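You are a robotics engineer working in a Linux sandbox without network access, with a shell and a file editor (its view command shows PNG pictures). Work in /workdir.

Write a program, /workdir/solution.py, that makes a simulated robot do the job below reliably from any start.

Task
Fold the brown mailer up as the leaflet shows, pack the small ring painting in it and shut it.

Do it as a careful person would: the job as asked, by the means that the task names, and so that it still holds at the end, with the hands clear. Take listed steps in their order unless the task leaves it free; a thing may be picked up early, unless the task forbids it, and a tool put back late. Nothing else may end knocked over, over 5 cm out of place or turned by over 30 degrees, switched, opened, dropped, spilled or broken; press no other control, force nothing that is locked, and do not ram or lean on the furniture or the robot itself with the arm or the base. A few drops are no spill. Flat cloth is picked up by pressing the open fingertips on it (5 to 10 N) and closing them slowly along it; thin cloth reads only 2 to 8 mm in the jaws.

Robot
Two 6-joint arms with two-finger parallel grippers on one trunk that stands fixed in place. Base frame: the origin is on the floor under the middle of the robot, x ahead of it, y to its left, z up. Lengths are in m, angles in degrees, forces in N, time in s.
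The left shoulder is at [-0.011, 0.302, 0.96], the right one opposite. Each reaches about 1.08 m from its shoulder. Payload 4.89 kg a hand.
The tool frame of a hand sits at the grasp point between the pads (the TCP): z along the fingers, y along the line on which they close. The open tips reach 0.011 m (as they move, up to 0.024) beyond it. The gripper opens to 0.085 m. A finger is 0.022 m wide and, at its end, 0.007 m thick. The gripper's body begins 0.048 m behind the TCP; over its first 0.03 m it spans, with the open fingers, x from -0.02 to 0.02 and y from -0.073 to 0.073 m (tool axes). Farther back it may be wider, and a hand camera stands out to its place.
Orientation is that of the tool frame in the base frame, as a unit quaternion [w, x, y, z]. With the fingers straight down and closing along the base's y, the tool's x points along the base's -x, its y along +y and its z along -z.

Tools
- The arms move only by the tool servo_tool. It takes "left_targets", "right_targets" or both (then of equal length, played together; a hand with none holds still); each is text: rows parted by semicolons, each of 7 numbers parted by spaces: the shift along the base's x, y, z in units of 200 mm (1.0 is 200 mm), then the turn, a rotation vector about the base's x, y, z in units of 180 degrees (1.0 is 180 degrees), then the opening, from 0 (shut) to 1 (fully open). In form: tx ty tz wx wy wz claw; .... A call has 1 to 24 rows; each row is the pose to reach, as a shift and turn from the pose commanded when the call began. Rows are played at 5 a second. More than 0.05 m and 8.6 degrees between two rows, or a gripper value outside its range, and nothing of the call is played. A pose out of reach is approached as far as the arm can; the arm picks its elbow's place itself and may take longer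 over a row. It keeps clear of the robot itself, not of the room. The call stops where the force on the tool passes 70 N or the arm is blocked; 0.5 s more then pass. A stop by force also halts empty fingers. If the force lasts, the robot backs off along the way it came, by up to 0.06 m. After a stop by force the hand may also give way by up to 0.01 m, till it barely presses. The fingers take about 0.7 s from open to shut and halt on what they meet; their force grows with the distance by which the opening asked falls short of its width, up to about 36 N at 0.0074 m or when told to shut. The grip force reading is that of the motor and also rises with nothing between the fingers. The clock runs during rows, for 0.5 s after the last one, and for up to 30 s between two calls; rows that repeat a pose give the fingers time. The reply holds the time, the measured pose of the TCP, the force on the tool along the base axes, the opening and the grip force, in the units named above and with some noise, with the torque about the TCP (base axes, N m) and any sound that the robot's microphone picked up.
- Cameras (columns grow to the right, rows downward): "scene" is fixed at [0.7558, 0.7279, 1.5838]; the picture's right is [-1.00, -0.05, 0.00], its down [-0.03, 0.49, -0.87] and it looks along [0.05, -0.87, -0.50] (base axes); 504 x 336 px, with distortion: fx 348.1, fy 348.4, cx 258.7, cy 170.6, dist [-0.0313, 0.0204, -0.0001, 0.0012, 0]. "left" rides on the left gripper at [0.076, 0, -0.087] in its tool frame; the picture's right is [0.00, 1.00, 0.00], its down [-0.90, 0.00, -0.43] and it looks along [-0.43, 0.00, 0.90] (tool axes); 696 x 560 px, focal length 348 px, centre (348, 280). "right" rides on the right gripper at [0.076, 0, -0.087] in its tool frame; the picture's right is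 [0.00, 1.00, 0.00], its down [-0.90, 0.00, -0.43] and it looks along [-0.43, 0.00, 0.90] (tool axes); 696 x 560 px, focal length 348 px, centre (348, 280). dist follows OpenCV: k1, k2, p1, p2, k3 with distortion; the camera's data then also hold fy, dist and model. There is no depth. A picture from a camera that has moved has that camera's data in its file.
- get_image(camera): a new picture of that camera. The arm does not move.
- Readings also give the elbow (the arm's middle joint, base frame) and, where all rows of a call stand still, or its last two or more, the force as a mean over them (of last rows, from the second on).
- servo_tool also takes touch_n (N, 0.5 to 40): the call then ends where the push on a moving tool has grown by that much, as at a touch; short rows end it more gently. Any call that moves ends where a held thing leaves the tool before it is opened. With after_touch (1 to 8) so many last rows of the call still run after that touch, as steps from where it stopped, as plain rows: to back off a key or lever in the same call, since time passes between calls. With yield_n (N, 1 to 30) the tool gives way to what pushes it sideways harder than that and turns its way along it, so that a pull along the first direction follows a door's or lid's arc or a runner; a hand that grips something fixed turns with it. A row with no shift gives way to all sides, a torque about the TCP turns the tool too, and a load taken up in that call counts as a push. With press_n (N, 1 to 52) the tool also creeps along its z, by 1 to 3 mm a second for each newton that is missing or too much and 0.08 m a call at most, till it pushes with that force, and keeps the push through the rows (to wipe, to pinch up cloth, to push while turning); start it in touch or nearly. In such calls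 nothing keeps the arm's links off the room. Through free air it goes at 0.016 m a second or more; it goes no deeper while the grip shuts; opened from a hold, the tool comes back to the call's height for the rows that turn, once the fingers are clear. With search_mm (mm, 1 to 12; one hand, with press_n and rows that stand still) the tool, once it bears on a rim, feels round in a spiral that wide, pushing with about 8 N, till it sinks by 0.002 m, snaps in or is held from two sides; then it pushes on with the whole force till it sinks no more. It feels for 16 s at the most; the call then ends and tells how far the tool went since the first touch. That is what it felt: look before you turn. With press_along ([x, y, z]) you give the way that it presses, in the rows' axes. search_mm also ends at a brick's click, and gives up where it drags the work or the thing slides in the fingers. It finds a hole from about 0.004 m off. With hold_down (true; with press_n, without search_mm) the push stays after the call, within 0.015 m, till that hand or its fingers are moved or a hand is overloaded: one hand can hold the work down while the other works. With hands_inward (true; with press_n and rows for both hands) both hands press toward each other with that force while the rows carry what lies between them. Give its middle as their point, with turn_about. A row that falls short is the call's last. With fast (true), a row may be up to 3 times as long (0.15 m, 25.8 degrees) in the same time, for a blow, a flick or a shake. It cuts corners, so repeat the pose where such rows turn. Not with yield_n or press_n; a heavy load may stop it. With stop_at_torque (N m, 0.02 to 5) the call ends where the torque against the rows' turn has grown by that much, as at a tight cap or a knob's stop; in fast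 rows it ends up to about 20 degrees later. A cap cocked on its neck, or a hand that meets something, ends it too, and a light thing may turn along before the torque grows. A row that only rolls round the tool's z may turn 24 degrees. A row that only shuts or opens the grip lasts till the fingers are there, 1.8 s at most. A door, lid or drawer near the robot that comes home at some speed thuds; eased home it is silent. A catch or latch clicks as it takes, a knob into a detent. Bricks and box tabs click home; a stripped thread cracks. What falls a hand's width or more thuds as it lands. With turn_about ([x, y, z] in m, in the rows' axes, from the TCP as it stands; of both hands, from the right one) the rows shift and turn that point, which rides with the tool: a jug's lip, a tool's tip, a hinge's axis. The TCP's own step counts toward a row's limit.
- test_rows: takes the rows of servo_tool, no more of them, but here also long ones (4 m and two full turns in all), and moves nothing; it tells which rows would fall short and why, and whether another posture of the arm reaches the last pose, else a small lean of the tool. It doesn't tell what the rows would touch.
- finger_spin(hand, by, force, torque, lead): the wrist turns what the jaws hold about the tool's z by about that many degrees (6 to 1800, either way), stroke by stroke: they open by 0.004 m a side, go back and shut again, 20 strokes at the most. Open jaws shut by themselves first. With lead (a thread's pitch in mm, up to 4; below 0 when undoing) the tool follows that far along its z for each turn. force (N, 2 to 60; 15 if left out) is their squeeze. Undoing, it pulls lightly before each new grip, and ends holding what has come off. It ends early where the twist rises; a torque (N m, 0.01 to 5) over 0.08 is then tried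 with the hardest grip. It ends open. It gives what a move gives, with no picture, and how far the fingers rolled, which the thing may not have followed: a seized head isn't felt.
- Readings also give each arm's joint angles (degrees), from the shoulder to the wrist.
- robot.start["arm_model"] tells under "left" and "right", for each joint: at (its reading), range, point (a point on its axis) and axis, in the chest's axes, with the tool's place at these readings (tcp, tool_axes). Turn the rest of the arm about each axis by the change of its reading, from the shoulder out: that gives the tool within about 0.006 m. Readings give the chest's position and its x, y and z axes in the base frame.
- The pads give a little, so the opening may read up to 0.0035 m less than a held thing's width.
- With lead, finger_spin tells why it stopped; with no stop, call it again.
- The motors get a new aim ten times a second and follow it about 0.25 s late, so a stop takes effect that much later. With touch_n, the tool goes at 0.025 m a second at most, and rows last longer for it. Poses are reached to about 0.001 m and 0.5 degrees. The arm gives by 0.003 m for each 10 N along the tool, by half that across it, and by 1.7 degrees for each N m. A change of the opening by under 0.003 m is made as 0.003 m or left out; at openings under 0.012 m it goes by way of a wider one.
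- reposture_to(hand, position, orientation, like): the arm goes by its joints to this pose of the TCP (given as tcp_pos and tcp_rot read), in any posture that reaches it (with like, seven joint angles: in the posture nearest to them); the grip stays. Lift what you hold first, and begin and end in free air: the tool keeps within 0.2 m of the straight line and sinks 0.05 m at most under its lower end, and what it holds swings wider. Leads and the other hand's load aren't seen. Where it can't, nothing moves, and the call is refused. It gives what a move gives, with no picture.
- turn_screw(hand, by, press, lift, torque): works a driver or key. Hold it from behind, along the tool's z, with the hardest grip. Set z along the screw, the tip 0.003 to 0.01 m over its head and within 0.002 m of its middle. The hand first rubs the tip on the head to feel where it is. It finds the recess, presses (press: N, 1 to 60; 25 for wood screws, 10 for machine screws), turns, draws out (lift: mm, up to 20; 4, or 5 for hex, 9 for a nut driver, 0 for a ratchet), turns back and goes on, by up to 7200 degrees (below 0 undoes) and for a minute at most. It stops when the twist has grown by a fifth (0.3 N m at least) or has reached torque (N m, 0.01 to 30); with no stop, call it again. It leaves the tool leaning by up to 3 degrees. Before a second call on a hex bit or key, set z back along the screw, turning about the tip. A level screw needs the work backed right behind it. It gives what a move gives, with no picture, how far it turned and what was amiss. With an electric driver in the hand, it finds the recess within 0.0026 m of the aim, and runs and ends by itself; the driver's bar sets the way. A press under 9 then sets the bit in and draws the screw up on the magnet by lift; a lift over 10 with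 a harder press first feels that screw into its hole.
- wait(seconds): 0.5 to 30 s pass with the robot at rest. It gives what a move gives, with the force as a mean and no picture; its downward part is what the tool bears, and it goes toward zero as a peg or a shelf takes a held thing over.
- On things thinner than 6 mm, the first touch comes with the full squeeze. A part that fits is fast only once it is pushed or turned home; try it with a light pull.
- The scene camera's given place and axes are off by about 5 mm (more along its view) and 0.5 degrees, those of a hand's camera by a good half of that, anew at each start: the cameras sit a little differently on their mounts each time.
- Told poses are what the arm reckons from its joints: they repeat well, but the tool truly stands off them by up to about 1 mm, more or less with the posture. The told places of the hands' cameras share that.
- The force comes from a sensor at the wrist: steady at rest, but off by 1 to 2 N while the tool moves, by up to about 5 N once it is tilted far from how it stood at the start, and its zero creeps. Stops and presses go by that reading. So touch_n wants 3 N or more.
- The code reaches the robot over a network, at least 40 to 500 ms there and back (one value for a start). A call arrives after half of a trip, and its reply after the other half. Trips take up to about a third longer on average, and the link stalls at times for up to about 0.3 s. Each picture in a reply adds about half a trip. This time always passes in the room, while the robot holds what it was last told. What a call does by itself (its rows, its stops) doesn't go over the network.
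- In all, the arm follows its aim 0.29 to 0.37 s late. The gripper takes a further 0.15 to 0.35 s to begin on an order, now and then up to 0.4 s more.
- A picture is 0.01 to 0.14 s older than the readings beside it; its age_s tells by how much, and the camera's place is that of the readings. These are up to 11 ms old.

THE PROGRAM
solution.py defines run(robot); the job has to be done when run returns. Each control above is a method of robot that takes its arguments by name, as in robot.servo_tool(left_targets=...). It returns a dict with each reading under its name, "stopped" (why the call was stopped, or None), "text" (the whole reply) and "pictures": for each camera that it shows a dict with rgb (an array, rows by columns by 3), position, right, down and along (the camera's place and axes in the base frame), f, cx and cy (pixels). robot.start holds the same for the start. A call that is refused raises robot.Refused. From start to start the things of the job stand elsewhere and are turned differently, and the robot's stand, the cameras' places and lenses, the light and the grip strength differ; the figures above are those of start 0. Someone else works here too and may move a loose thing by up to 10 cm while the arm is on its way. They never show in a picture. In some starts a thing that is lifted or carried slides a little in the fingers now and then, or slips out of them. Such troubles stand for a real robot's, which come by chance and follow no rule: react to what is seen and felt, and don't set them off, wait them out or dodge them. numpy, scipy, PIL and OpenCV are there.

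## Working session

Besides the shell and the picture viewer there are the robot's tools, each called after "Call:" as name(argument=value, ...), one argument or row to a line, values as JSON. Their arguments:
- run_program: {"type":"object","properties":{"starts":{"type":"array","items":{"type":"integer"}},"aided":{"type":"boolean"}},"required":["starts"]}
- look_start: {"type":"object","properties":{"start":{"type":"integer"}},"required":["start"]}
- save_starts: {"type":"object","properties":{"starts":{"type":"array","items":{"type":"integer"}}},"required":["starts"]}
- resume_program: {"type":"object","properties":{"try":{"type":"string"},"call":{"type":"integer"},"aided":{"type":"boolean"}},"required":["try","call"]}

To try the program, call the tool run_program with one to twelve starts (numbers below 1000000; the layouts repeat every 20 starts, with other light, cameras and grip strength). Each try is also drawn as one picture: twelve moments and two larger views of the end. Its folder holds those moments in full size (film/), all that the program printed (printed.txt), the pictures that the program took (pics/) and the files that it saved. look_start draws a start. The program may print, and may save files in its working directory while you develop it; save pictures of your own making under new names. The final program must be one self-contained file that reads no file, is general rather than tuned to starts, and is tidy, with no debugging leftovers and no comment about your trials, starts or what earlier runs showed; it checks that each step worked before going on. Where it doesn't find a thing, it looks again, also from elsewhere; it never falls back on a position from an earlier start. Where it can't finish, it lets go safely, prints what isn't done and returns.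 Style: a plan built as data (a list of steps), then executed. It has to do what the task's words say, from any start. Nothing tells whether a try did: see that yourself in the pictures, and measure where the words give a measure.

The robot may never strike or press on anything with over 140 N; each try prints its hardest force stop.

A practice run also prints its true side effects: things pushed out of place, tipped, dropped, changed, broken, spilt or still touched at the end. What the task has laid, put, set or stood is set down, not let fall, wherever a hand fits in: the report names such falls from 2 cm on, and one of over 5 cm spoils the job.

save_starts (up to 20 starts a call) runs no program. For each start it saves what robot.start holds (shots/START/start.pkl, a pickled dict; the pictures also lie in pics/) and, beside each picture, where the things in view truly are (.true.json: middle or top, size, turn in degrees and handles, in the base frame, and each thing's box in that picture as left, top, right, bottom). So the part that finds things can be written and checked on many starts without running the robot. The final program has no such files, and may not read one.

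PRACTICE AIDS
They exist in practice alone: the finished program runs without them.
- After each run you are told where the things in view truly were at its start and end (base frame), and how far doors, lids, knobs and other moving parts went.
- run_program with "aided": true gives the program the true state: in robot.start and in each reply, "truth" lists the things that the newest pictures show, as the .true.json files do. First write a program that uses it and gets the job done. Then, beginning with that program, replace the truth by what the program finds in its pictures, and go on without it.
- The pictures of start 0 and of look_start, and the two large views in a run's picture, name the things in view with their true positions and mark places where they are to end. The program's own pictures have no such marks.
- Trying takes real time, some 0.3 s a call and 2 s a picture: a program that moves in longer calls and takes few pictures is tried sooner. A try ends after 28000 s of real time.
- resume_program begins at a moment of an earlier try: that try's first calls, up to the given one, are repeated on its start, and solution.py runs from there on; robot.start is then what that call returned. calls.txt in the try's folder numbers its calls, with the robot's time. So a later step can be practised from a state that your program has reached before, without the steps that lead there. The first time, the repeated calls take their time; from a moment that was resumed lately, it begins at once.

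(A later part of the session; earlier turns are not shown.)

Call:
run_program(
  starts=[814,812,903,905,907,909,912,913,914,919],
)

```text
start 814: the program ran to its end; ended at 740 s after 319 calls; force stops 0; side effects: none; picture: runs/153_start814/film.png
truly, at the start (base frame, m): brown mailer middle [0.695, -0.321, 0.912], turned -137.0 degrees; small ring painting middle [0.951, -0.121, 0.967], turned 147.0 degrees; brown mailer inside top [0.698, -0.323, 0.914], turned -137.0 degrees; brown mailer right front ear middle [0.551, -0.336, 0.912], turned to -0.0 degrees (shut 90.0, open 0.0); brown mailer right inner wall middle [0.563, -0.442, 0.912], turned to 0.0 degrees (shut 90.0, open 0.0); brown mailer right wall top middle [0.585, -0.422, 0.912], turned to 0.0 degrees (shut 90.0, open 0.0); brown mailer right outer wall middle [0.607, -0.402, 0.912], turned to 0.0 degrees (shut 90.0, open 0.0); brown mailer front wall middle [0.636, -0.256, 0.912], turned to 0.0 degrees (shut 90.0, open 0.0); brown mailer right back ear middle [0.668, -0.464, 0.912], turned to 0.0 degrees (shut 90.0, open 0.0); brown mailer back wall middle [0.755, -0.386, 0.912], turned to -0.0 degrees (shut 90.0, open 0.0)
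truly, at the end (base frame, m): brown mailer middle [0.57, -0.338, 0.912], turned -75.0 degrees; small ring painting middle [0.581, -0.335, 0.922], turned 104.0 degrees; brown mailer inside top [0.574, -0.337, 0.914], turned -75.0 degrees; brown mailer left wall top middle [0.547, -0.251, 0.965], turned to 91.4 degrees (shut 90.0, open 0.0); brown mailer left front ear middle [0.513, -0.26, 0.938], turned to 89.5 degrees (shut 90.0, open 0.0); brown mailer left outer wall middle [0.546, -0.247, 0.939], turned to 89.5 degrees (shut 90.0, open 0.0); brown mailer left inner wall middle [0.548, -0.254, 0.939], turned to 87.8 degrees (shut 90.0, open 0.0); brown mailer left lid wing middle [0.548, -0.258, 0.944], turned to 88.8 degrees (shut 90.0, open 0.0); brown mailer lid middle [0.57, -0.338, 0.963], turned to 90.8 degrees (shut 90.0, open 0.0); brown mailer front wall middle [0.51, -0.354, 0.939], turned to 89.0 degrees (shut 90.0, open 0.0); brown mailer tuck flap middle [0.513, -0.353, 0.938], turned to 88.7 degrees (shut 90.0, open 0.0); brown mailer back wall middle [0.629, -0.322, 0.939], turned to 91.4 degrees (shut 90.0, open 0.0); brown mailer right lid wing middle [0.591, -0.418, 0.944], turned to 88.8 degrees (shut 90.0, open 0.0); brown mailer right wall top middle [0.594, -0.425, 0.965], turned to 91.7 degrees (shut 90.0, open 0.0); brown mailer right front ear middle [0.56, -0.434, 0.938], turned to 89.5 degrees (shut 90.0, open 0.0); brown mailer right inner wall middle [0.593, -0.421, 0.939], turned to 87.5 degrees (shut 90.0, open 0.0)
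truly, parts that move: brown mailer right front ear turns from 90 (shut) to 0 (open) degrees: -0 at the start, -6.7 to 140.8 on the way, 89.5 at the end; brown mailer right inner wall turns from 90 (shut) to 0 (open) degrees: 0 at the start, -0.8 to 109.6 on the way, 87.5 at the end; brown mailer right wall top turns from 90 (shut) to 0 (open) degrees: 0 at the start, -1.1 to 99.4 on the way, 91.7 at the end; brown mailer right outer wall turns from 90 (shut) to 0 (open) degrees: 0 at the start, -3.8 to 90.5 on the way, 89.5 at the end; brown mailer front wall turns from 90 (shut) to 0 (open) degrees: 0 at the start, -0.2 to 140.8 on the way, 89 at the end; brown mailer right back ear turns from 90 (shut) to 0 (open) degrees: 0 at the start, -7.7 to 141.5 on the way, 89.5 at the end; brown mailer back wall turns from 90 (shut) to 0 (open) degrees: -0 at the start, -0.2 to 141.2 on the way, 91.4 at the end; brown mailer right lid wing turns from 90 (shut) to 0 (open) degrees: 0 at the start, 0 to 140.9 on the way, 88.8 at the end
The mailer is folded, packed and shut.

start 812: the program ran to its end; ended at 768 s after 321 calls; force stops 0; side effects: none; picture: runs/153_start812/film.png
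truly, at the start (base frame, m): brown mailer middle [0.741, -0.333, 0.913], turned -137.0 degrees; small ring painting middle [0.89, -0.107, 0.967], turned 119.0 degrees; brown mailer inside top [0.744, -0.336, 0.914], turned -137.0 degrees; brown mailer right front ear middle [0.597, -0.349, 0.913], turned to -0.0 degrees (shut 90.0, open 0.0); brown mailer right inner wall middle [0.61, -0.455, 0.913], turned to 0.0 degrees (shut 90.0, open 0.0); brown mailer right wall top middle [0.632, -0.435, 0.913], turned to -0.0 degrees (shut 90.0, open 0.0); brown mailer right outer wall middle [0.654, -0.415, 0.913], turned to -0.0 degrees (shut 90.0, open 0.0); brown mailer front wall middle [0.682, -0.269, 0.913], turned to -0.0 degrees (shut 90.0, open 0.0); brown mailer right back ear middle [0.715, -0.476, 0.913], turned to -0.0 degrees (shut 90.0, open 0.0); brown mailer left front ear middle [0.768, -0.19, 0.913], turned to -0.0 degrees (shut 90.0, open 0.0)
truly, at the end (base frame, m): brown mailer middle [0.554, -0.357, 0.912], turned -74.0 degrees; small ring painting middle [0.564, -0.354, 0.922], turned 106.0 degrees; brown mailer inside top [0.558, -0.356, 0.914], turned -74.0 degrees; brown mailer left wall top middle [0.529, -0.27, 0.965], turned to 90.8 degrees (shut 90.0, open 0.0); brown mailer left front ear middle [0.496, -0.28, 0.938], turned to 89.5 degrees (shut 90.0, open 0.0); brown mailer left outer wall middle [0.529, -0.267, 0.939], turned to 89.5 degrees (shut 90.0, open 0.0); brown mailer left inner wall middle [0.531, -0.274, 0.939], turned to 88.4 degrees (shut 90.0, open 0.0); brown mailer left lid wing middle [0.531, -0.278, 0.944], turned to 88.8 degrees (shut 90.0, open 0.0); brown mailer front wall middle [0.495, -0.374, 0.939],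 turned to 89.1 degrees (shut 90.0, open 0.0); brown mailer lid middle [0.555, -0.357, 0.963], turned to 90.8 degrees (shut 90.0, open 0.0); brown mailer back wall middle [0.613, -0.34, 0.939], turned to 91.4 degrees (shut 90.0, open 0.0); brown mailer right wall top middle [0.579, -0.443, 0.965], turned to 93.5 degrees (shut 90.0, open 0.0); brown mailer right front ear middle [0.546, -0.453, 0.938], turned to 89.5 degrees (shut 90.0, open 0.0); brown mailer right inner wall middle [0.578, -0.44, 0.939], turned to 85.7 degrees (shut 90.0, open 0.0); brown mailer right outer wall middle [0.58, -0.447, 0.939], turned to 89.5 degrees (shut 90.0, open 0.0); picture holder middle [0.891, -0.107, 0.928], turned 123.0 degrees
truly, parts that move: brown mailer right front ear turns from 90 (shut) to 0 (open) degrees: -0 at the start, -6.8 to 140.3 on the way, 89.5 at the end; brown mailer right inner wall turns from 90 (shut) to 0 (open) degrees: 0 at the start, -0.8 to 108.9 on the way, 85.7 at the end; brown mailer right wall top turns from 90 (shut) to 0 (open) degrees: -0 at the start, -1.1 to 99.3 on the way, 93.5 at the end; brown mailer right outer wall turns from 90 (shut) to 0 (open) degrees: -0 at the start, -3.9 to 90.5 on the way, 89.5 at the end; brown mailer front wall turns from 90 (shut) to 0 (open) degrees: -0 at the start, -0.2 to 140.7 on the way, 89.1 at the end; brown mailer right back ear turns from 90 (shut) to 0 (open) degrees: -0 at the start, -7.6 to 141.5 on the way, 89.5 at the end; brown mailer left front ear turns from 90 (shut) to 0 (open) degrees: -0 at the start, -9.4 to 140.6 on the way, 89.5 at the end; brown mailer back wall turns from 90 (shut) to 0 (open) degrees: -0.1 at the start, -0.2 to 141 on the way, 91.4 at the end
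The mailer is folded, packed and shut.

start 903: the program ran to its end; ended at 878 s after 329 calls; force stops 0; side effects: none; picture: runs/153_start903/film.png
truly, at the start (base frame, m): brown mailer middle [0.665, -0.326, 0.913], turned -149.0 degrees; small ring painting middle [0.948, -0.052, 0.967], turned 179.0 degrees; brown mailer inside top [0.667, -0.33, 0.914], turned -149.0 degrees; brown mailer right front ear middle [0.52, -0.312, 0.913], turned to -0.0 degrees (shut 90.0, open 0.0); brown mailer right inner wall middle [0.511, -0.418, 0.913], turned to 0.0 degrees (shut 90.0, open 0.0); brown mailer right wall top middle [0.536, -0.403, 0.913], turned to -0.0 degrees (shut 90.0, open 0.0); brown mailer right outer wall middle [0.562, -0.388, 0.913], turned to -0.0 degrees (shut 90.0, open 0.0); brown mailer front wall middle [0.62, -0.251, 0.913], turned to -0.0 degrees (shut 90.0, open 0.0); brown mailer right back ear middle [0.609, -0.461, 0.913], turned to -0.0 degrees (shut 90.0, open 0.0); brown mailer back wall middle [0.71, -0.402, 0.913], turned to -0.1 degrees (shut 90.0, open 0.0); brown mailer right lid wing middle [0.668, -0.53, 0.913], turned to 0.0 degrees (shut 90.0, open 0.0); brown mailer left front ear middle [0.721, -0.192, 0.913], turned to -0.0 degrees (shut 90.0, open 0.0); brown mailer left outer wall middle [0.768, -0.265, 0.913], turned to -0.0 degrees (shut 90.0, open 0.0); brown mailer lid middle [0.754, -0.476, 0.913], turned to 0.0 degrees (shut 90.0, open 0.0); brown mailer left wall top middle [0.793, -0.249, 0.913], turned to -0.0 degrees (shut 90.0, open 0.0); brown mailer left back ear middle [0.81, -0.341, 0.913], turned to -0.0 degrees (shut 90.0, open 0.0)
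truly, at the end (base frame, m): brown mailer middle [0.604, -0.305, 0.912], turned -73.0 degrees; small ring painting middle [0.616, -0.303, 0.922], turned 105.0 degrees; brown mailer inside top [0.608, -0.304, 0.914], turned -73.0 degrees; brown mailer left wall top middle [0.577, -0.219, 0.965], turned to 93.1 degrees (shut 90.0, open 0.0); brown mailer left outer wall middle [0.576, -0.216, 0.939], turned to 89.5 degrees (shut 90.0, open 0.0); brown mailer left lid wing middle [0.579, -0.226, 0.944], turned to 88.8 degrees (shut 90.0, open 0.0); brown mailer left back ear middle [0.61, -0.209, 0.937], turned to 89.5 degrees (shut 90.0, open 0.0); brown mailer lid middle [0.604, -0.305, 0.963], turned to 90.8 degrees (shut 90.0, open 0.0); brown mailer front wall middle [0.545, -0.323, 0.939], turned to 89.1 degrees (shut 90.0, open 0.0); brown mailer back wall middle [0.662, -0.287, 0.939], turned to 91.4 degrees (shut 90.0, open 0.0); brown mailer right wall top middle [0.631, -0.391, 0.965], turned to 93.2 degrees (shut 90.0, open 0.0); brown mailer right front ear middle [0.597, -0.401, 0.938], turned to 89.5 degrees (shut 90.0, open 0.0); brown mailer right inner wall middle [0.629, -0.388, 0.939], turned to 86.0 degrees (shut 90.0, open 0.0); brown mailer right outer wall middle [0.632, -0.394, 0.939], turned to 89.5 degrees (shut 90.0, open 0.0); picture holder middle [0.948, -0.052, 0.928], turned 179.0 degrees
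truly, parts that move: brown mailer right front ear turns from 90 (shut) to 0 (open) degrees: -0 at the start, -4.5 to 139.2 on the way, 89.5 at the end; brown mailer right inner wall turns from 90 (shut) to 0 (open) degrees: 0 at the start, -1.1 to 109.5 on the way, 86 at the end; brown mailer right wall top turns from 90 (shut) to 0 (open) degrees: -0 at the start, -1.5 to 99.6 on the way, 93.2 at the end; brown mailer right outer wall turns from 90 (shut) to 0 (open) degrees: -0 at the start, -4.2 to 90.5 on the way, 89.5 at the end; brown mailer front wall turns from 90 (shut) to 0 (open) degrees: -0 at the start, -0.7 to 139.4 on the way, 89.1 at the end; brown mailer right back ear turns from 90 (shut) to 0 (open) degrees: -0 at the start, -5.4 to 140.7 on the way, 89.6 at the end; brown mailer back wall turns from 90 (shut) to 0 (open) degrees: -0.1 at the start, -0.1 to 139.8 on the way, 91.4 at the end; brown mailer right lid wing turns from 90 (shut) to 0 (open) degrees: 0 at the start, 0 to 142.1 on the way, 88.8 at the end
fold the other two ears in: the mailer is no longer where it was
The mailer is folded, packed and shut.

start 905: the program ran to its end; ended at 865 s after 324 calls; force stops 0; side effects: none; picture: runs/153_start905/film.png
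truly, at the start (base frame, m): brown mailer middle [0.77, -0.292, 0.913], turned -150.0 degrees; small ring painting middle [0.903, -0.056, 0.967], turned 82.0 degrees; brown mailer inside top [0.772, -0.296, 0.914], turned -150.0 degrees; brown mailer right inner wall middle [0.615, -0.382, 0.913], turned to 0.0 degrees (shut 90.0, open 0.0); brown mailer right front ear middle [0.625, -0.275, 0.913], turned to -0.0 degrees (shut 90.0, open 0.0); brown mailer right wall top middle [0.64, -0.367, 0.913], turned to -0.0 degrees (shut 90.0, open 0.0); brown mailer right outer wall middle [0.666, -0.352, 0.913], turned to -0.0 degrees (shut 90.0, open 0.0); brown mailer right back ear middle [0.712, -0.426, 0.913], turned to -0.0 degrees (shut 90.0, open 0.0); brown mailer front wall middle [0.727, -0.216, 0.913], turned to -0.0 degrees (shut 90.0, open 0.0)
truly, at the end (base frame, m): brown mailer left wall top middle [0.575, -0.228, 0.965], turned to 93.2 degrees (shut 90.0, open 0.0); brown mailer left outer wall middle [0.574, -0.224, 0.939], turned to 89.5 degrees (shut 90.0, open 0.0); brown mailer left lid wing middle [0.576, -0.235, 0.944], turned to 88.8 degrees (shut 90.0, open 0.0); brown mailer left inner wall middle [0.576, -0.231, 0.939], turned to 86.0 degrees (shut 90.0, open 0.0); brown mailer lid middle [0.601, -0.314, 0.963], turned to 90.9 degrees (shut 90.0, open 0.0); brown mailer front wall middle [0.542, -0.332, 0.939], turned to 89.1 degrees (shut 90.0, open 0.0); brown mailer back wall middle [0.659, -0.296, 0.939], turned to 91.3 degrees (shut 90.0, open 0.0); brown mailer right wall top middle [0.627, -0.4, 0.965], turned to 93.6 degrees (shut 90.0, open 0.0); brown mailer right inner wall middle [0.626, -0.397, 0.939], turned to 85.6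 degrees (shut 90.0, open 0.0); brown mailer right outer wall middle [0.628, -0.403, 0.939], turned to 89.5 degrees (shut 90.0, open 0.0); picture holder middle [0.903, -0.056, 0.928], turned 82.0 degrees
truly, parts that move: brown mailer right inner wall turns from 90 (shut) to 0 (open) degrees: 0 at the start, -1 to 109 on the way, 85.6 at the end; brown mailer right front ear turns from 90 (shut) to 0 (open) degrees: -0 at the start, -5 to 142 on the way, 89.5 at the end; brown mailer right wall top turns from 90 (shut) to 0 (open) degrees: -0 at the start, -1.4 to 99.6 on the way, 93.6 at the end; brown mailer right outer wall turns from 90 (shut) to 0 (open) degrees: -0 at the start, -4.3 to 90.5 on the way, 89.5 at the end; brown mailer right back ear turns from 90 (shut) to 0 (open) degrees: -0 at the start, -5.2 to 141.6 on the way, 89.5 at the end; brown mailer front wall turns from 90 (shut) to 0 (open) degrees: -0 at the start, -0.5 to 139.7 on the way, 89.1 at the end; brown mailer back wall turns from 90 (shut) to 0 (open) degrees: -0.1 at the start, -0.1 to 139.9 on the way, 91.3 at the end; brown mailer right lid wing turns from 90 (shut) to 0 (open) degrees: 0 at the start, 0 to 145.1 on the way, 88.8 at the end
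The mailer is folded, packed and shut.

start 907: the program ran to its end; ended at 804 s after 321 calls; force stops 0; side effects: none; picture: runs/153_start907/film.png
truly, at the start (base frame, m): brown mailer middle [0.779, -0.313, 0.913], turned -138.0 degrees; small ring painting middle [0.918, -0.03, 0.967], turned 159.0 degrees; brown mailer inside top [0.782, -0.316, 0.914], turned -138.0 degrees; brown mailer right inner wall middle [0.645, -0.433, 0.913], turned to 0.0 degrees (shut 90.0, open 0.0); brown mailer right wall top middle [0.667, -0.413, 0.913], turned to -0.0 degrees (shut 90.0, open 0.0); brown mailer right outer wall middle [0.689, -0.393, 0.913], turned to -0.0 degrees (shut 90.0, open 0.0); brown mailer right front ear middle [0.634, -0.327, 0.913], turned to -0.0 degrees (shut 90.0, open 0.0); brown mailer right back ear middle [0.749, -0.456, 0.913], turned to -0.0 degrees (shut 90.0, open 0.0); grey wiping cloth middle [0.448, -0.728, 0.912], its own corners [[0.241, -0.744, 0.912], [0.455, -0.927, 0.912], [0.643, -0.715, 0.912], [0.43, -0.532, 0.912]], 100% lying open; brown mailer right lid wing middle [0.821, -0.512, 0.913], turned to 0.0 degrees (shut 90.0, open 0.0); brown mailer front wall middle [0.721, -0.248, 0.913], turned to -0.0 degrees (shut 90.0, open 0.0)
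truly, at the end (base frame, m): small ring painting middle [0.632, -0.282, 0.922], turned 106.0 degrees; brown mailer left wall top middle [0.595, -0.199, 0.965], turned to 92.9 degrees (shut 90.0, open 0.0); brown mailer left outer wall middle [0.594, -0.196, 0.939], turned to 89.5 degrees (shut 90.0, open 0.0); brown mailer left lid wing middle [0.597, -0.206, 0.944], turned to 88.8 degrees (shut 90.0, open 0.0); brown mailer lid middle [0.622, -0.285, 0.963], turned to 90.8 degrees (shut 90.0, open 0.0); brown mailer front wall middle [0.563, -0.303, 0.939], turned to 89.1 degrees (shut 90.0, open 0.0); brown mailer back wall middle [0.68, -0.267, 0.939], turned to 91.4 degrees (shut 90.0, open 0.0); brown mailer right wall top middle [0.648, -0.371, 0.965], turned to 93.3 degrees (shut 90.0, open 0.0); brown mailer right inner wall middle [0.647, -0.368, 0.939], turned to 86.0 degrees (shut 90.0, open 0.0); brown mailer right outer wall middle [0.649, -0.374, 0.939], turned to 89.5 degrees (shut 90.0, open 0.0); picture holder middle [0.918, -0.03, 0.928], turned 159.0 degrees
truly, parts that move: brown mailer right inner wall turns from 90 (shut) to 0 (open) degrees: 0 at the start, -1 to 108.9 on the way, 86 at the end; brown mailer right wall top turns from 90 (shut) to 0 (open) degrees: -0 at the start, -1.3 to 99.4 on the way, 93.3 at the end; brown mailer right outer wall turns from 90 (shut) to 0 (open) degrees: -0 at the start, -3.9 to 90.5 on the way, 89.5 at the end; brown mailer right front ear turns from 90 (shut) to 0 (open) degrees: -0 at the start, -6.6 to 141.1 on the way, 89.5 at the end; brown mailer right back ear turns from 90 (shut) to 0 (open) degrees: -0 at the start, -6.3 to 140.2 on the way, 89.6 at the end; brown mailer right lid wing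 turns from 90 (shut) to 0 (open) degrees: 0 at the start, 0 to 140.8 on the way, 88.8 at the end; brown mailer front wall turns from 90 (shut) to 0 (open) degrees: -0 at the start, -0.2 to 140.5 on the way, 89.1 at the end; brown mailer back wall turns from 90 (shut) to 0 (open) degrees: -0.1 at the start, -0.5 to 140.5 on the way, 91.4 at the end
The mailer is folded, packed and shut.

start 909: the program ran to its end; ended at 794 s after 337 calls; force stops 0; side effects: none; picture: runs/153_start909/film.png
truly, at the start (base frame, m): brown mailer middle [0.745, -0.001, 0.913], turned -56.0 degrees; small ring painting middle [0.812, 0.344, 0.967], turned -177.0 degrees; brown mailer inside top [0.748, 0.001, 0.914], turned -56.0 degrees; brown mailer left inner wall middle [0.646, 0.148, 0.913], turned to 0.0 degrees (shut 90.0, open 0.0); brown mailer left wall top middle [0.662, 0.123, 0.913], turned to -0.0 degrees (shut 90.0, open 0.0); brown mailer left front ear middle [0.608, 0.048, 0.913], turned to -0.0 degrees (shut 90.0, open 0.0); brown mailer left outer wall middle [0.678, 0.098, 0.913], turned to -0.0 degrees (shut 90.0, open 0.0); brown mailer left back ear middle [0.752, 0.144, 0.913], turned to -0.0 degrees (shut 90.0, open 0.0); picture holder middle [0.812, 0.344, 0.928], turned -177.0 degrees; brown mailer front wall middle [0.672, -0.05, 0.913], turned to -0.0 degrees (shut 90.0, open 0.0)
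truly, at the end (base frame, m): brown mailer middle [0.617, -0.225, 0.912], turned -60.0 degrees; small ring painting middle [0.626, -0.22, 0.922], turned 120.0 degrees; brown mailer inside top [0.621, -0.223, 0.914], turned -60.0 degrees; brown mailer left wall top middle [0.572, -0.147, 0.965], turned to 93.8 degrees (shut 90.0, open 0.0); brown mailer left front ear middle [0.542, -0.164, 0.938], turned to 89.5 degrees (shut 90.0, open 0.0); brown mailer left outer wall middle [0.571, -0.144, 0.939], turned to 89.5 degrees (shut 90.0, open 0.0); brown mailer left lid wing middle [0.575, -0.154, 0.944], turned to 88.8 degrees (shut 90.0, open 0.0); brown mailer left inner wall middle [0.574, -0.15, 0.939], turned to 85.4 degrees (shut 90.0, open 0.0); brown mailer left back ear middle [0.601, -0.13, 0.937], turned to 89.5 degrees (shut 90.0, open 0.0); brown mailer lid middle [0.618, -0.225, 0.963], turned to 90.8 degrees (shut 90.0, open 0.0); brown mailer front wall middle [0.564, -0.256, 0.939], turned to 89.0 degrees (shut 90.0, open 0.0); brown mailer tuck flap middle [0.566, -0.254, 0.938], turned to 88.7 degrees (shut 90.0, open 0.0); brown mailer back wall middle [0.67, -0.194, 0.939], turned to 91.4 degrees (shut 90.0, open 0.0); brown mailer right wall top middle [0.663, -0.303, 0.965], turned to 92.7 degrees (shut 90.0, open 0.0); brown mailer right front ear middle [0.632, -0.32, 0.938], turned to 89.5 degrees (shut 90.0, open 0.0); brown mailer right inner wall middle [0.661, -0.299, 0.939], turned to 86.5 degrees (shut 90.0, open 0.0)
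truly, parts that move: brown mailer left inner wall turns from 90 (shut) to 0 (open) degrees: 0 at the start, 0 to 107.1 on the way, 85.4 at the end; brown mailer left wall top turns from 90 (shut) to 0 (open) degrees: -0 at the start, -0 to 99.3 on the way, 93.8 at the end; brown mailer left front ear turns from 90 (shut) to 0 (open) degrees: -0 at the start, -10 to 142.2 on the way, 89.5 at the end; brown mailer left outer wall turns from 90 (shut) to 0 (open) degrees: -0 at the start, -1.8 to 90.5 on the way, 89.5 at the end; brown mailer left back ear turns from 90 (shut) to 0 (open) degrees: -0 at the start, -7.8 to 139.1 on the way, 89.5 at the end; brown mailer front wall turns from 90 (shut) to 0 (open) degrees: -0 at the start, -0.1 to 141 on the way, 89 at the end; brown mailer right outer wall turns from 90 (shut) to 0 (open) degrees: -0 at the start, -9 to 90.5 on the way, 89.5 at the end; brown mailer right front ear turns from 90 (shut) to 0 (open) degrees: -0 at the start, -8.9 to 139.3 on the way, 89.5 at the end
The mailer is folded, packed and shut.

start 912: the program ran to its end; ended at 856 s after 322 calls; force stops 0; side effects: none; picture: runs/153_start912/film.png
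truly, at the start (base frame, m): brown mailer middle [0.741, -0.333, 0.913], turned -137.0 degrees; small ring painting middle [0.89, -0.107, 0.967], turned 119.0 degrees; brown mailer inside top [0.744, -0.336, 0.914], turned -137.0 degrees; brown mailer right inner wall middle [0.61, -0.455, 0.913], turned to 0.0 degrees (shut 90.0, open 0.0); grey wiping cloth middle [0.448, -0.728, 0.912], its own corners [[0.241, -0.744, 0.912], [0.455, -0.927, 0.912], [0.643, -0.715, 0.912], [0.43, -0.532, 0.912]], 100% lying open; brown mailer right wall top middle [0.632, -0.435, 0.913], turned to -0.0 degrees (shut 90.0, open 0.0); brown mailer right back ear middle [0.715, -0.476, 0.913], turned to -0.0 degrees (shut 90.0, open 0.0); brown mailer right outer wall middle [0.654, -0.415, 0.913], turned to -0.0 degrees (shut 90.0, open 0.0); brown mailer right front ear middle [0.597, -0.349, 0.913], turned to -0.0 degrees (shut 90.0, open 0.0); brown mailer right lid wing middle [0.788, -0.531, 0.913], turned to 0.0 degrees (shut 90.0, open 0.0); brown mailer back wall middle [0.802, -0.397, 0.913], turned to -0.1 degrees (shut 90.0, open 0.0); brown mailer lid middle [0.86, -0.461, 0.913], turned to 0.0 degrees (shut 90.0, open 0.0); brown mailer front wall middle [0.682, -0.269, 0.913], turned to -0.0 degrees (shut 90.0, open 0.0); side cupboard drawer middle [0.635, -0.478, 0.753], slid to 0.0 (shut 0.0, open 0.4); brown mailer left front ear middle [0.768, -0.19, 0.913], turned to -0.0 degrees (shut 90.0, open 0.0)
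truly, at the end (base frame, m): brown mailer middle [0.548, -0.358, 0.912], turned -74.0 degrees; small ring painting middle [0.558, -0.356, 0.922], turned 105.0 degrees; brown mailer left wall top middle [0.524, -0.271, 0.965], turned to 91.4 degrees (shut 90.0, open 0.0); brown mailer left front ear middle [0.49, -0.28, 0.938], turned to 89.5 degrees (shut 90.0, open 0.0); brown mailer left outer wall middle [0.523, -0.268, 0.939], turned to 89.5 degrees (shut 90.0, open 0.0); brown mailer left inner wall middle [0.525, -0.275, 0.939], turned to 87.9 degrees (shut 90.0, open 0.0); brown mailer left lid wing middle [0.525, -0.279, 0.944], turned to 88.8 degrees (shut 90.0, open 0.0); brown mailer front wall middle [0.488, -0.375, 0.939], turned to 89.2 degrees (shut 90.0, open 0.0); brown mailer lid middle [0.548, -0.358, 0.963], turned to 90.9 degrees (shut 90.0, open 0.0); brown mailer back wall middle [0.607, -0.342, 0.939], turned to 91.2 degrees (shut 90.0, open 0.0); brown mailer right wall top middle [0.572, -0.445, 0.965], turned to 93.6 degrees (shut 90.0, open 0.0); brown mailer right front ear middle [0.539, -0.454, 0.938], turned to 89.5 degrees (shut 90.0, open 0.0); brown mailer right inner wall middle [0.571, -0.441, 0.939], turned to 85.6 degrees (shut 90.0, open 0.0); brown mailer right outer wall middle [0.573, -0.448, 0.939], turned to 89.5 degrees (shut 90.0, open 0.0); picture holder middle [0.889, -0.108, 0.928], turned 123.0 degrees; side cupboard drawer middle [0.635, -0.478, 0.753], slid to 0.0 (shut 0.0, open 0.4)
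truly, parts that move: brown mailer right inner wall turns from 90 (shut) to 0 (open) degrees: 0 at the start, -0.7 to 109.5 on the way, 85.6 at the end; brown mailer right wall top turns from 90 (shut) to 0 (open) degrees: -0 at the start, -1 to 99.4 on the way, 93.6 at the end; brown mailer right back ear turns from 90 (shut) to 0 (open) degrees: -0 at the start, -7.9 to 142.2 on the way, 89.6 at the end; brown mailer right outer wall turns from 90 (shut) to 0 (open) degrees: -0 at the start, -4 to 90.5 on the way, 89.5 at the end; brown mailer right front ear turns from 90 (shut) to 0 (open) degrees: -0 at the start, -8.1 to 140 on the way, 89.5 at the end; brown mailer right lid wing turns from 90 (shut) to 0 (open) degrees: 0 at the start, 0 to 137.9 on the way, 88.8 at the end; brown mailer back wall turns from 90 (shut) to 0 (open) degrees: -0.1 at the start, -0.2 to 141.6 on the way, 91.2 at the end; brown mailer lid turns from 90 (shut) to 0 (open) degrees: 0 at the start, -10.4 to 90.9 on the way, 90.9 at the end
The mailer is folded, packed and shut.

start 913: the program ran to its end; ended at 738 s after 320 calls; force stops 0; side effects: none; picture: runs/153_start913/film.png
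truly, at the start (base frame, m): brown mailer middle [0.849, -0.273, 0.913], turned 97.0 degrees; small ring painting middle [1.049, -0.051, 0.967], turned 98.0 degrees; brown mailer inside top [0.845, -0.273, 0.914], turned 97.0 degrees; brown mailer tuck flap middle [0.594, -0.306, 0.912], turned to 0.0 degrees (shut 90.0, open 0.0); brown mailer lid middle [0.676, -0.296, 0.913], turned to 0.0 degrees (shut 90.0, open 0.0); brown mailer right lid wing middle [0.661, -0.195, 0.913], turned to 0.0 degrees (shut 90.0, open 0.0); brown mailer left lid wing middle [0.687, -0.396, 0.913], turned to 0.0 degrees (shut 90.0, open 0.0); brown mailer back wall middle [0.761, -0.284, 0.913], turned to -0.1 degrees (shut 90.0, open 0.0); brown mailer right back ear middle [0.748, -0.168, 0.913], turned to -0.0 degrees (shut 90.0, open 0.0); brown mailer left back ear middle [0.778, -0.4, 0.913], turned to -0.0 degrees (shut 90.0, open 0.0)
truly, at the end (base frame, m): brown mailer middle [0.603, -0.3, 0.912], turned -73.0 degrees; brown mailer inside top [0.607, -0.299, 0.914], turned -73.0 degrees; brown mailer left wall top middle [0.577, -0.214, 0.965], turned to 92.5 degrees (shut 90.0, open 0.0); brown mailer left outer wall middle [0.576, -0.211, 0.939], turned to 89.5 degrees (shut 90.0, open 0.0); brown mailer left inner wall middle [0.578, -0.218, 0.939], turned to 86.8 degrees (shut 90.0, open 0.0); brown mailer left lid wing middle [0.578, -0.222, 0.944], turned to 88.8 degrees (shut 90.0, open 0.0); brown mailer left back ear middle [0.609, -0.204, 0.937], turned to 89.5 degrees (shut 90.0, open 0.0); brown mailer front wall middle [0.543, -0.318, 0.939], turned to 89.1 degrees (shut 90.0, open 0.0); brown mailer lid middle [0.603, -0.3, 0.963], turned to 90.8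 degrees (shut 90.0, open 0.0); brown mailer tuck flap middle [0.546, -0.317, 0.938], turned to 88.7 degrees (shut 90.0, open 0.0); brown mailer back wall middle [0.661, -0.283, 0.939], turned to 91.4 degrees (shut 90.0, open 0.0); brown mailer right lid wing middle [0.626, -0.379, 0.944], turned to 88.8 degrees (shut 90.0, open 0.0); brown mailer right wall top middle [0.629, -0.387, 0.965], turned to 93.6 degrees (shut 90.0, open 0.0); brown mailer right front ear middle [0.595, -0.397, 0.938], turned to 89.5 degrees (shut 90.0, open 0.0); brown mailer right inner wall middle [0.628, -0.383, 0.939], turned to 85.6 degrees (shut 90.0, open 0.0); brown mailer right outer wall middle [0.63, -0.39, 0.939], turned to 89.5 degrees (shut 90.0, open 0.0)
truly, parts that move: brown mailer tuck flap turns from 90 (shut) to 0 (open) degrees: 0 at the start, -0.7 to 123.8 on the way, 88.7 at the end; brown mailer lid turns from 90 (shut) to 0 (open) degrees: 0 at the start, -11.8 to 90.9 on the way, 90.8 at the end; brown mailer right lid wing turns from 90 (shut) to 0 (open) degrees: 0 at the start, 0 to 147 on the way, 88.8 at the end; brown mailer left lid wing turns from 90 (shut) to 0 (open) degrees: 0 at the start, -0.4 to 143.3 on the way, 88.8 at the end; brown mailer back wall turns from 90 (shut) to 0 (open) degrees: -0.1 at the start, -0.2 to 142.2 on the way, 91.4 at the end; brown mailer right back ear turns from 90 (shut) to 0 (open) degrees: -0 at the start, -10.2 to 142.3 on the way, 89.5 at the end; brown mailer left back ear turns from 90 (shut) to 0 (open) degrees: -0 at the start, -13 to 137.4 on the way, 89.5 at the end; brown mailer left outer wall turns from 90 (shut) to 0 (open) degrees: -0 at the start, -2.2 to 90.5 on the way, 89.5 at the end
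The mailer is folded, packed and shut.

start 914: the program ran to its end; ended at 814 s after 327 calls; force stops 0; side effects: none; picture: runs/153_start914/film.png
truly, at the start (base frame, m): brown mailer middle [0.695, -0.321, 0.912], turned -137.0 degrees; small ring painting middle [0.951, -0.121, 0.967], turned 147.0 degrees; brown mailer inside top [0.698, -0.323, 0.914], turned -137.0 degrees; brown mailer right inner wall middle [0.563, -0.442, 0.912], turned to 0.0 degrees (shut 90.0, open 0.0); brown mailer right wall top middle [0.585, -0.422, 0.912], turned to 0.0 degrees (shut 90.0, open 0.0); brown mailer right outer wall middle [0.607, -0.402, 0.912], turned to 0.0 degrees (shut 90.0, open 0.0); brown mailer right back ear middle [0.668, -0.464, 0.912], turned to 0.0 degrees (shut 90.0, open 0.0); brown mailer right front ear middle [0.551, -0.336, 0.912], turned to -0.0 degrees (shut 90.0, open 0.0); brown mailer right lid wing middle [0.74, -0.519, 0.912], turned to 0.0 degrees (shut 90.0, open 0.0); brown mailer back wall middle [0.755, -0.386, 0.912], turned to -0.0 degrees (shut 90.0, open 0.0); brown mailer front wall middle [0.636, -0.256, 0.912], turned to 0.0 degrees (shut 90.0, open 0.0); brown mailer lid middle [0.813, -0.449, 0.912], turned to -0.0 degrees (shut 90.0, open 0.0); grey wiping cloth middle [0.412, -0.763, 0.912], its own corners [[0.206, -0.78, 0.912], [0.42, -0.963, 0.912], [0.608, -0.75, 0.912], [0.394, -0.567, 0.912]], 100% lying open; brown mailer tuck flap middle [0.869, -0.51, 0.912], turned to -0.0 degrees (shut 90.0, open 0.0); brown mailer left outer wall middle [0.784, -0.239, 0.912], turned to 0.0 degrees (shut 90.0, open 0.0); brown mailer left back ear middle [0.84, -0.305, 0.912], turned to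 0.0 degrees (shut 90.0, open 0.0)
truly, at the end (base frame, m): brown mailer middle [0.579, -0.326, 0.912], turned -74.0 degrees; small ring painting middle [0.589, -0.324, 0.922], turned 104.0 degrees; brown mailer inside top [0.583, -0.324, 0.914], turned -74.0 degrees; brown mailer left wall top middle [0.555, -0.239, 0.965], turned to 91.5 degrees (shut 90.0, open 0.0); brown mailer left front ear middle [0.521, -0.248, 0.938], turned to 89.5 degrees (shut 90.0, open 0.0); brown mailer left outer wall middle [0.554, -0.236, 0.939], turned to 89.5 degrees (shut 90.0, open 0.0); brown mailer left inner wall middle [0.556, -0.242, 0.939], turned to 87.7 degrees (shut 90.0, open 0.0); brown mailer left lid wing middle [0.556, -0.247, 0.944], turned to 88.8 degrees (shut 90.0, open 0.0); brown mailer lid middle [0.58, -0.325, 0.963], turned to 90.8 degrees (shut 90.0, open 0.0); brown mailer front wall middle [0.52, -0.343, 0.939], turned to 89.1 degrees (shut 90.0, open 0.0); brown mailer tuck flap middle [0.523, -0.342, 0.938], turned to 88.7 degrees (shut 90.0, open 0.0); brown mailer back wall middle [0.638, -0.309, 0.939], turned to 91.4 degrees (shut 90.0, open 0.0); brown mailer right lid wing middle [0.601, -0.405, 0.944], turned to 88.8 degrees (shut 90.0, open 0.0); brown mailer right wall top middle [0.604, -0.412, 0.965], turned to 93.6 degrees (shut 90.0, open 0.0); brown mailer right front ear middle [0.571, -0.422, 0.938], turned to 89.5 degrees (shut 90.0, open 0.0); brown mailer right inner wall middle [0.603, -0.409, 0.939], turned to 85.6 degrees (shut 90.0, open 0.0)
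truly, parts that move: brown mailer right inner wall turns from 90 (shut) to 0 (open) degrees: 0 at the start, -1.3 to 108.7 on the way, 85.6 at the end; brown mailer right wall top turns from 90 (shut) to 0 (open) degrees: 0 at the start, -1.7 to 99.3 on the way, 93.6 at the end; brown mailer right outer wall turns from 90 (shut) to 0 (open) degrees: 0 at the start, -4.5 to 90.5 on the way, 89.5 at the end; brown mailer right back ear turns from 90 (shut) to 0 (open) degrees: 0 at the start, -6.5 to 142.4 on the way, 89.6 at the end; brown mailer right front ear turns from 90 (shut) to 0 (open) degrees: -0 at the start, -4.3 to 140.1 on the way, 89.5 at the end; brown mailer right lid wing turns from 90 (shut) to 0 (open) degrees: 0 at the start, 0 to 140.4 on the way, 88.8 at the end; brown mailer back wall turns from 90 (shut) to 0 (open) degrees: -0 at the start, -0.2 to 140.4 on the way, 91.4 at the end; brown mailer front wall turns from 90 (shut) to 0 (open) degrees: 0 at the start, -0.2 to 139.5 on the way, 89.1 at the end
fold the other two ears in: the mailer is no longer where it was
The mailer is folded, packed and shut.

start 919: the program ran to its end; ended at 779 s after 331 calls; force stops 0; side effects: none; picture: runs/153_start919/film.png
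truly, at the start (base frame, m): brown mailer middle [0.69, -0.338, 0.913], turned -82.0 degrees; small ring painting middle [0.946, -0.097, 0.967], turned -18.0 degrees; brown mailer inside top [0.694, -0.338, 0.914], turned -82.0 degrees; brown mailer front wall middle [0.603, -0.35, 0.913], turned to -0.0 degrees (shut 90.0, open 0.0); brown mailer right front ear middle [0.62, -0.466, 0.913], turned to -0.0 degrees (shut 90.0, open 0.0); brown mailer left front ear middle [0.588, -0.234, 0.913], turned to -0.0 degrees (shut 90.0, open 0.0); brown mailer right outer wall middle [0.706, -0.457, 0.913], turned to -0.0 degrees (shut 90.0, open 0.0); brown mailer right wall top middle [0.711, -0.487, 0.913], turned to -0.0 degrees (shut 90.0, open 0.0); brown mailer left outer wall middle [0.674, -0.219, 0.913], turned to -0.0 degrees (shut 90.0, open 0.0); brown mailer right inner wall middle [0.715, -0.516, 0.913], turned to 0.0 degrees (shut 90.0, open 0.0); brown mailer left wall top middle [0.669, -0.19, 0.913], turned to -0.0 degrees (shut 90.0, open 0.0); brown mailer left inner wall middle [0.665, -0.161, 0.913], turned to 0.0 degrees (shut 90.0, open 0.0)
truly, at the end (base frame, m): brown mailer left wall top middle [0.552, -0.241, 0.965], turned to 93.5 degrees (shut 90.0, open 0.0); brown mailer left outer wall middle [0.552, -0.238, 0.939], turned to 89.5 degrees (shut 90.0, open 0.0); brown mailer left lid wing middle [0.554, -0.249, 0.944], turned to 88.8 degrees (shut 90.0, open 0.0); brown mailer left inner wall middle [0.554, -0.245, 0.939], turned to 85.7 degrees (shut 90.0, open 0.0); brown mailer lid middle [0.578, -0.327, 0.963], turned to 90.8 degrees (shut 90.0, open 0.0); brown mailer front wall middle [0.518, -0.345, 0.939], turned to 89.0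 degrees (shut 90.0, open 0.0); brown mailer back wall middle [0.636, -0.31, 0.939], turned to 91.4 degrees (shut 90.0, open 0.0); brown mailer right wall top middle [0.603, -0.414, 0.965], turned to 92.4 degrees (shut 90.0, open 0.0); brown mailer right inner wall middle [0.602, -0.41, 0.939], turned to 86.9 degrees (shut 90.0, open 0.0); brown mailer right outer wall middle [0.604, -0.417, 0.939], turned to 89.5 degrees (shut 90.0, open 0.0); picture holder middle [0.946, -0.097, 0.928], turned -18.0 degrees
truly, parts that move: brown mailer front wall turns from 90 (shut) to 0 (open) degrees: -0 at the start, -0 to 140.9 on the way, 89 at the end; brown mailer right front ear turns from 90 (shut) to 0 (open) degrees: -0 at the start, -6.7 to 141 on the way, 89.5 at the end; brown mailer left front ear turns from 90 (shut) to 0 (open) degrees: -0 at the start, -9.7 to 142 on the way, 89.5 at the end; brown mailer right outer wall turns from 90 (shut) to 0 (open) degrees: -0 at the start, -3.8 to 90.5 on the way, 89.5 at the end; brown mailer right wall top turns from 90 (shut) to 0 (open) degrees: -0 at the start, -1.2 to 99.5 on the way, 92.4 at the end; brown mailer left outer wall turns from 90 (shut) to 0 (open) degrees: -0 at the start, -1.9 to 90.5 on the way, 89.5 at the end; brown mailer right inner wall turns from 90 (shut) to 0 (open) degrees: 0 at the start, -0.9 to 108.9 on the way, 86.9 at the end; brown mailer left wall top turns from 90 (shut) to 0 (open) degrees: -0 at the start, -0 to 99.5 on the way, 93.5 at the end
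The mailer is folded, packed and shut.
```

```bash
cd /workdir && cat endsheet.py && python3 endsheet.py 153
```

```text
import cv2,glob,sys,numpy as np
run=sys.argv[1]; ims=[]
for d in sorted(glob.glob(f'runs/{run}_start*')):
    p=sorted(glob.glob(d+'/pics/*_right.png'),key=lambda f:int(f.split('/')[-1].split('_')[0]))
    for f in (p[-13],p[-1]):
        a=cv2.imread(f)[20:380,150:550]; a=np.clip(a*min(2.5,210/np.percentile(a,95)),0,255).astype(np.uint8)
        a=cv2.resize(a,(240,216),interpolation=cv2.INTER_AREA); cv2.putText(a,d.split('start')[1],(3,16),0,0.55,(0,255,0),2); ims.append(a)
while len(ims)%6: ims.append(ims[0]*0)
cv2.imwrite('v/end_%s.png'%run,np.vstack([np.hstack(ims[i:i+6]) for i in range(0,len(ims),6)]))
```

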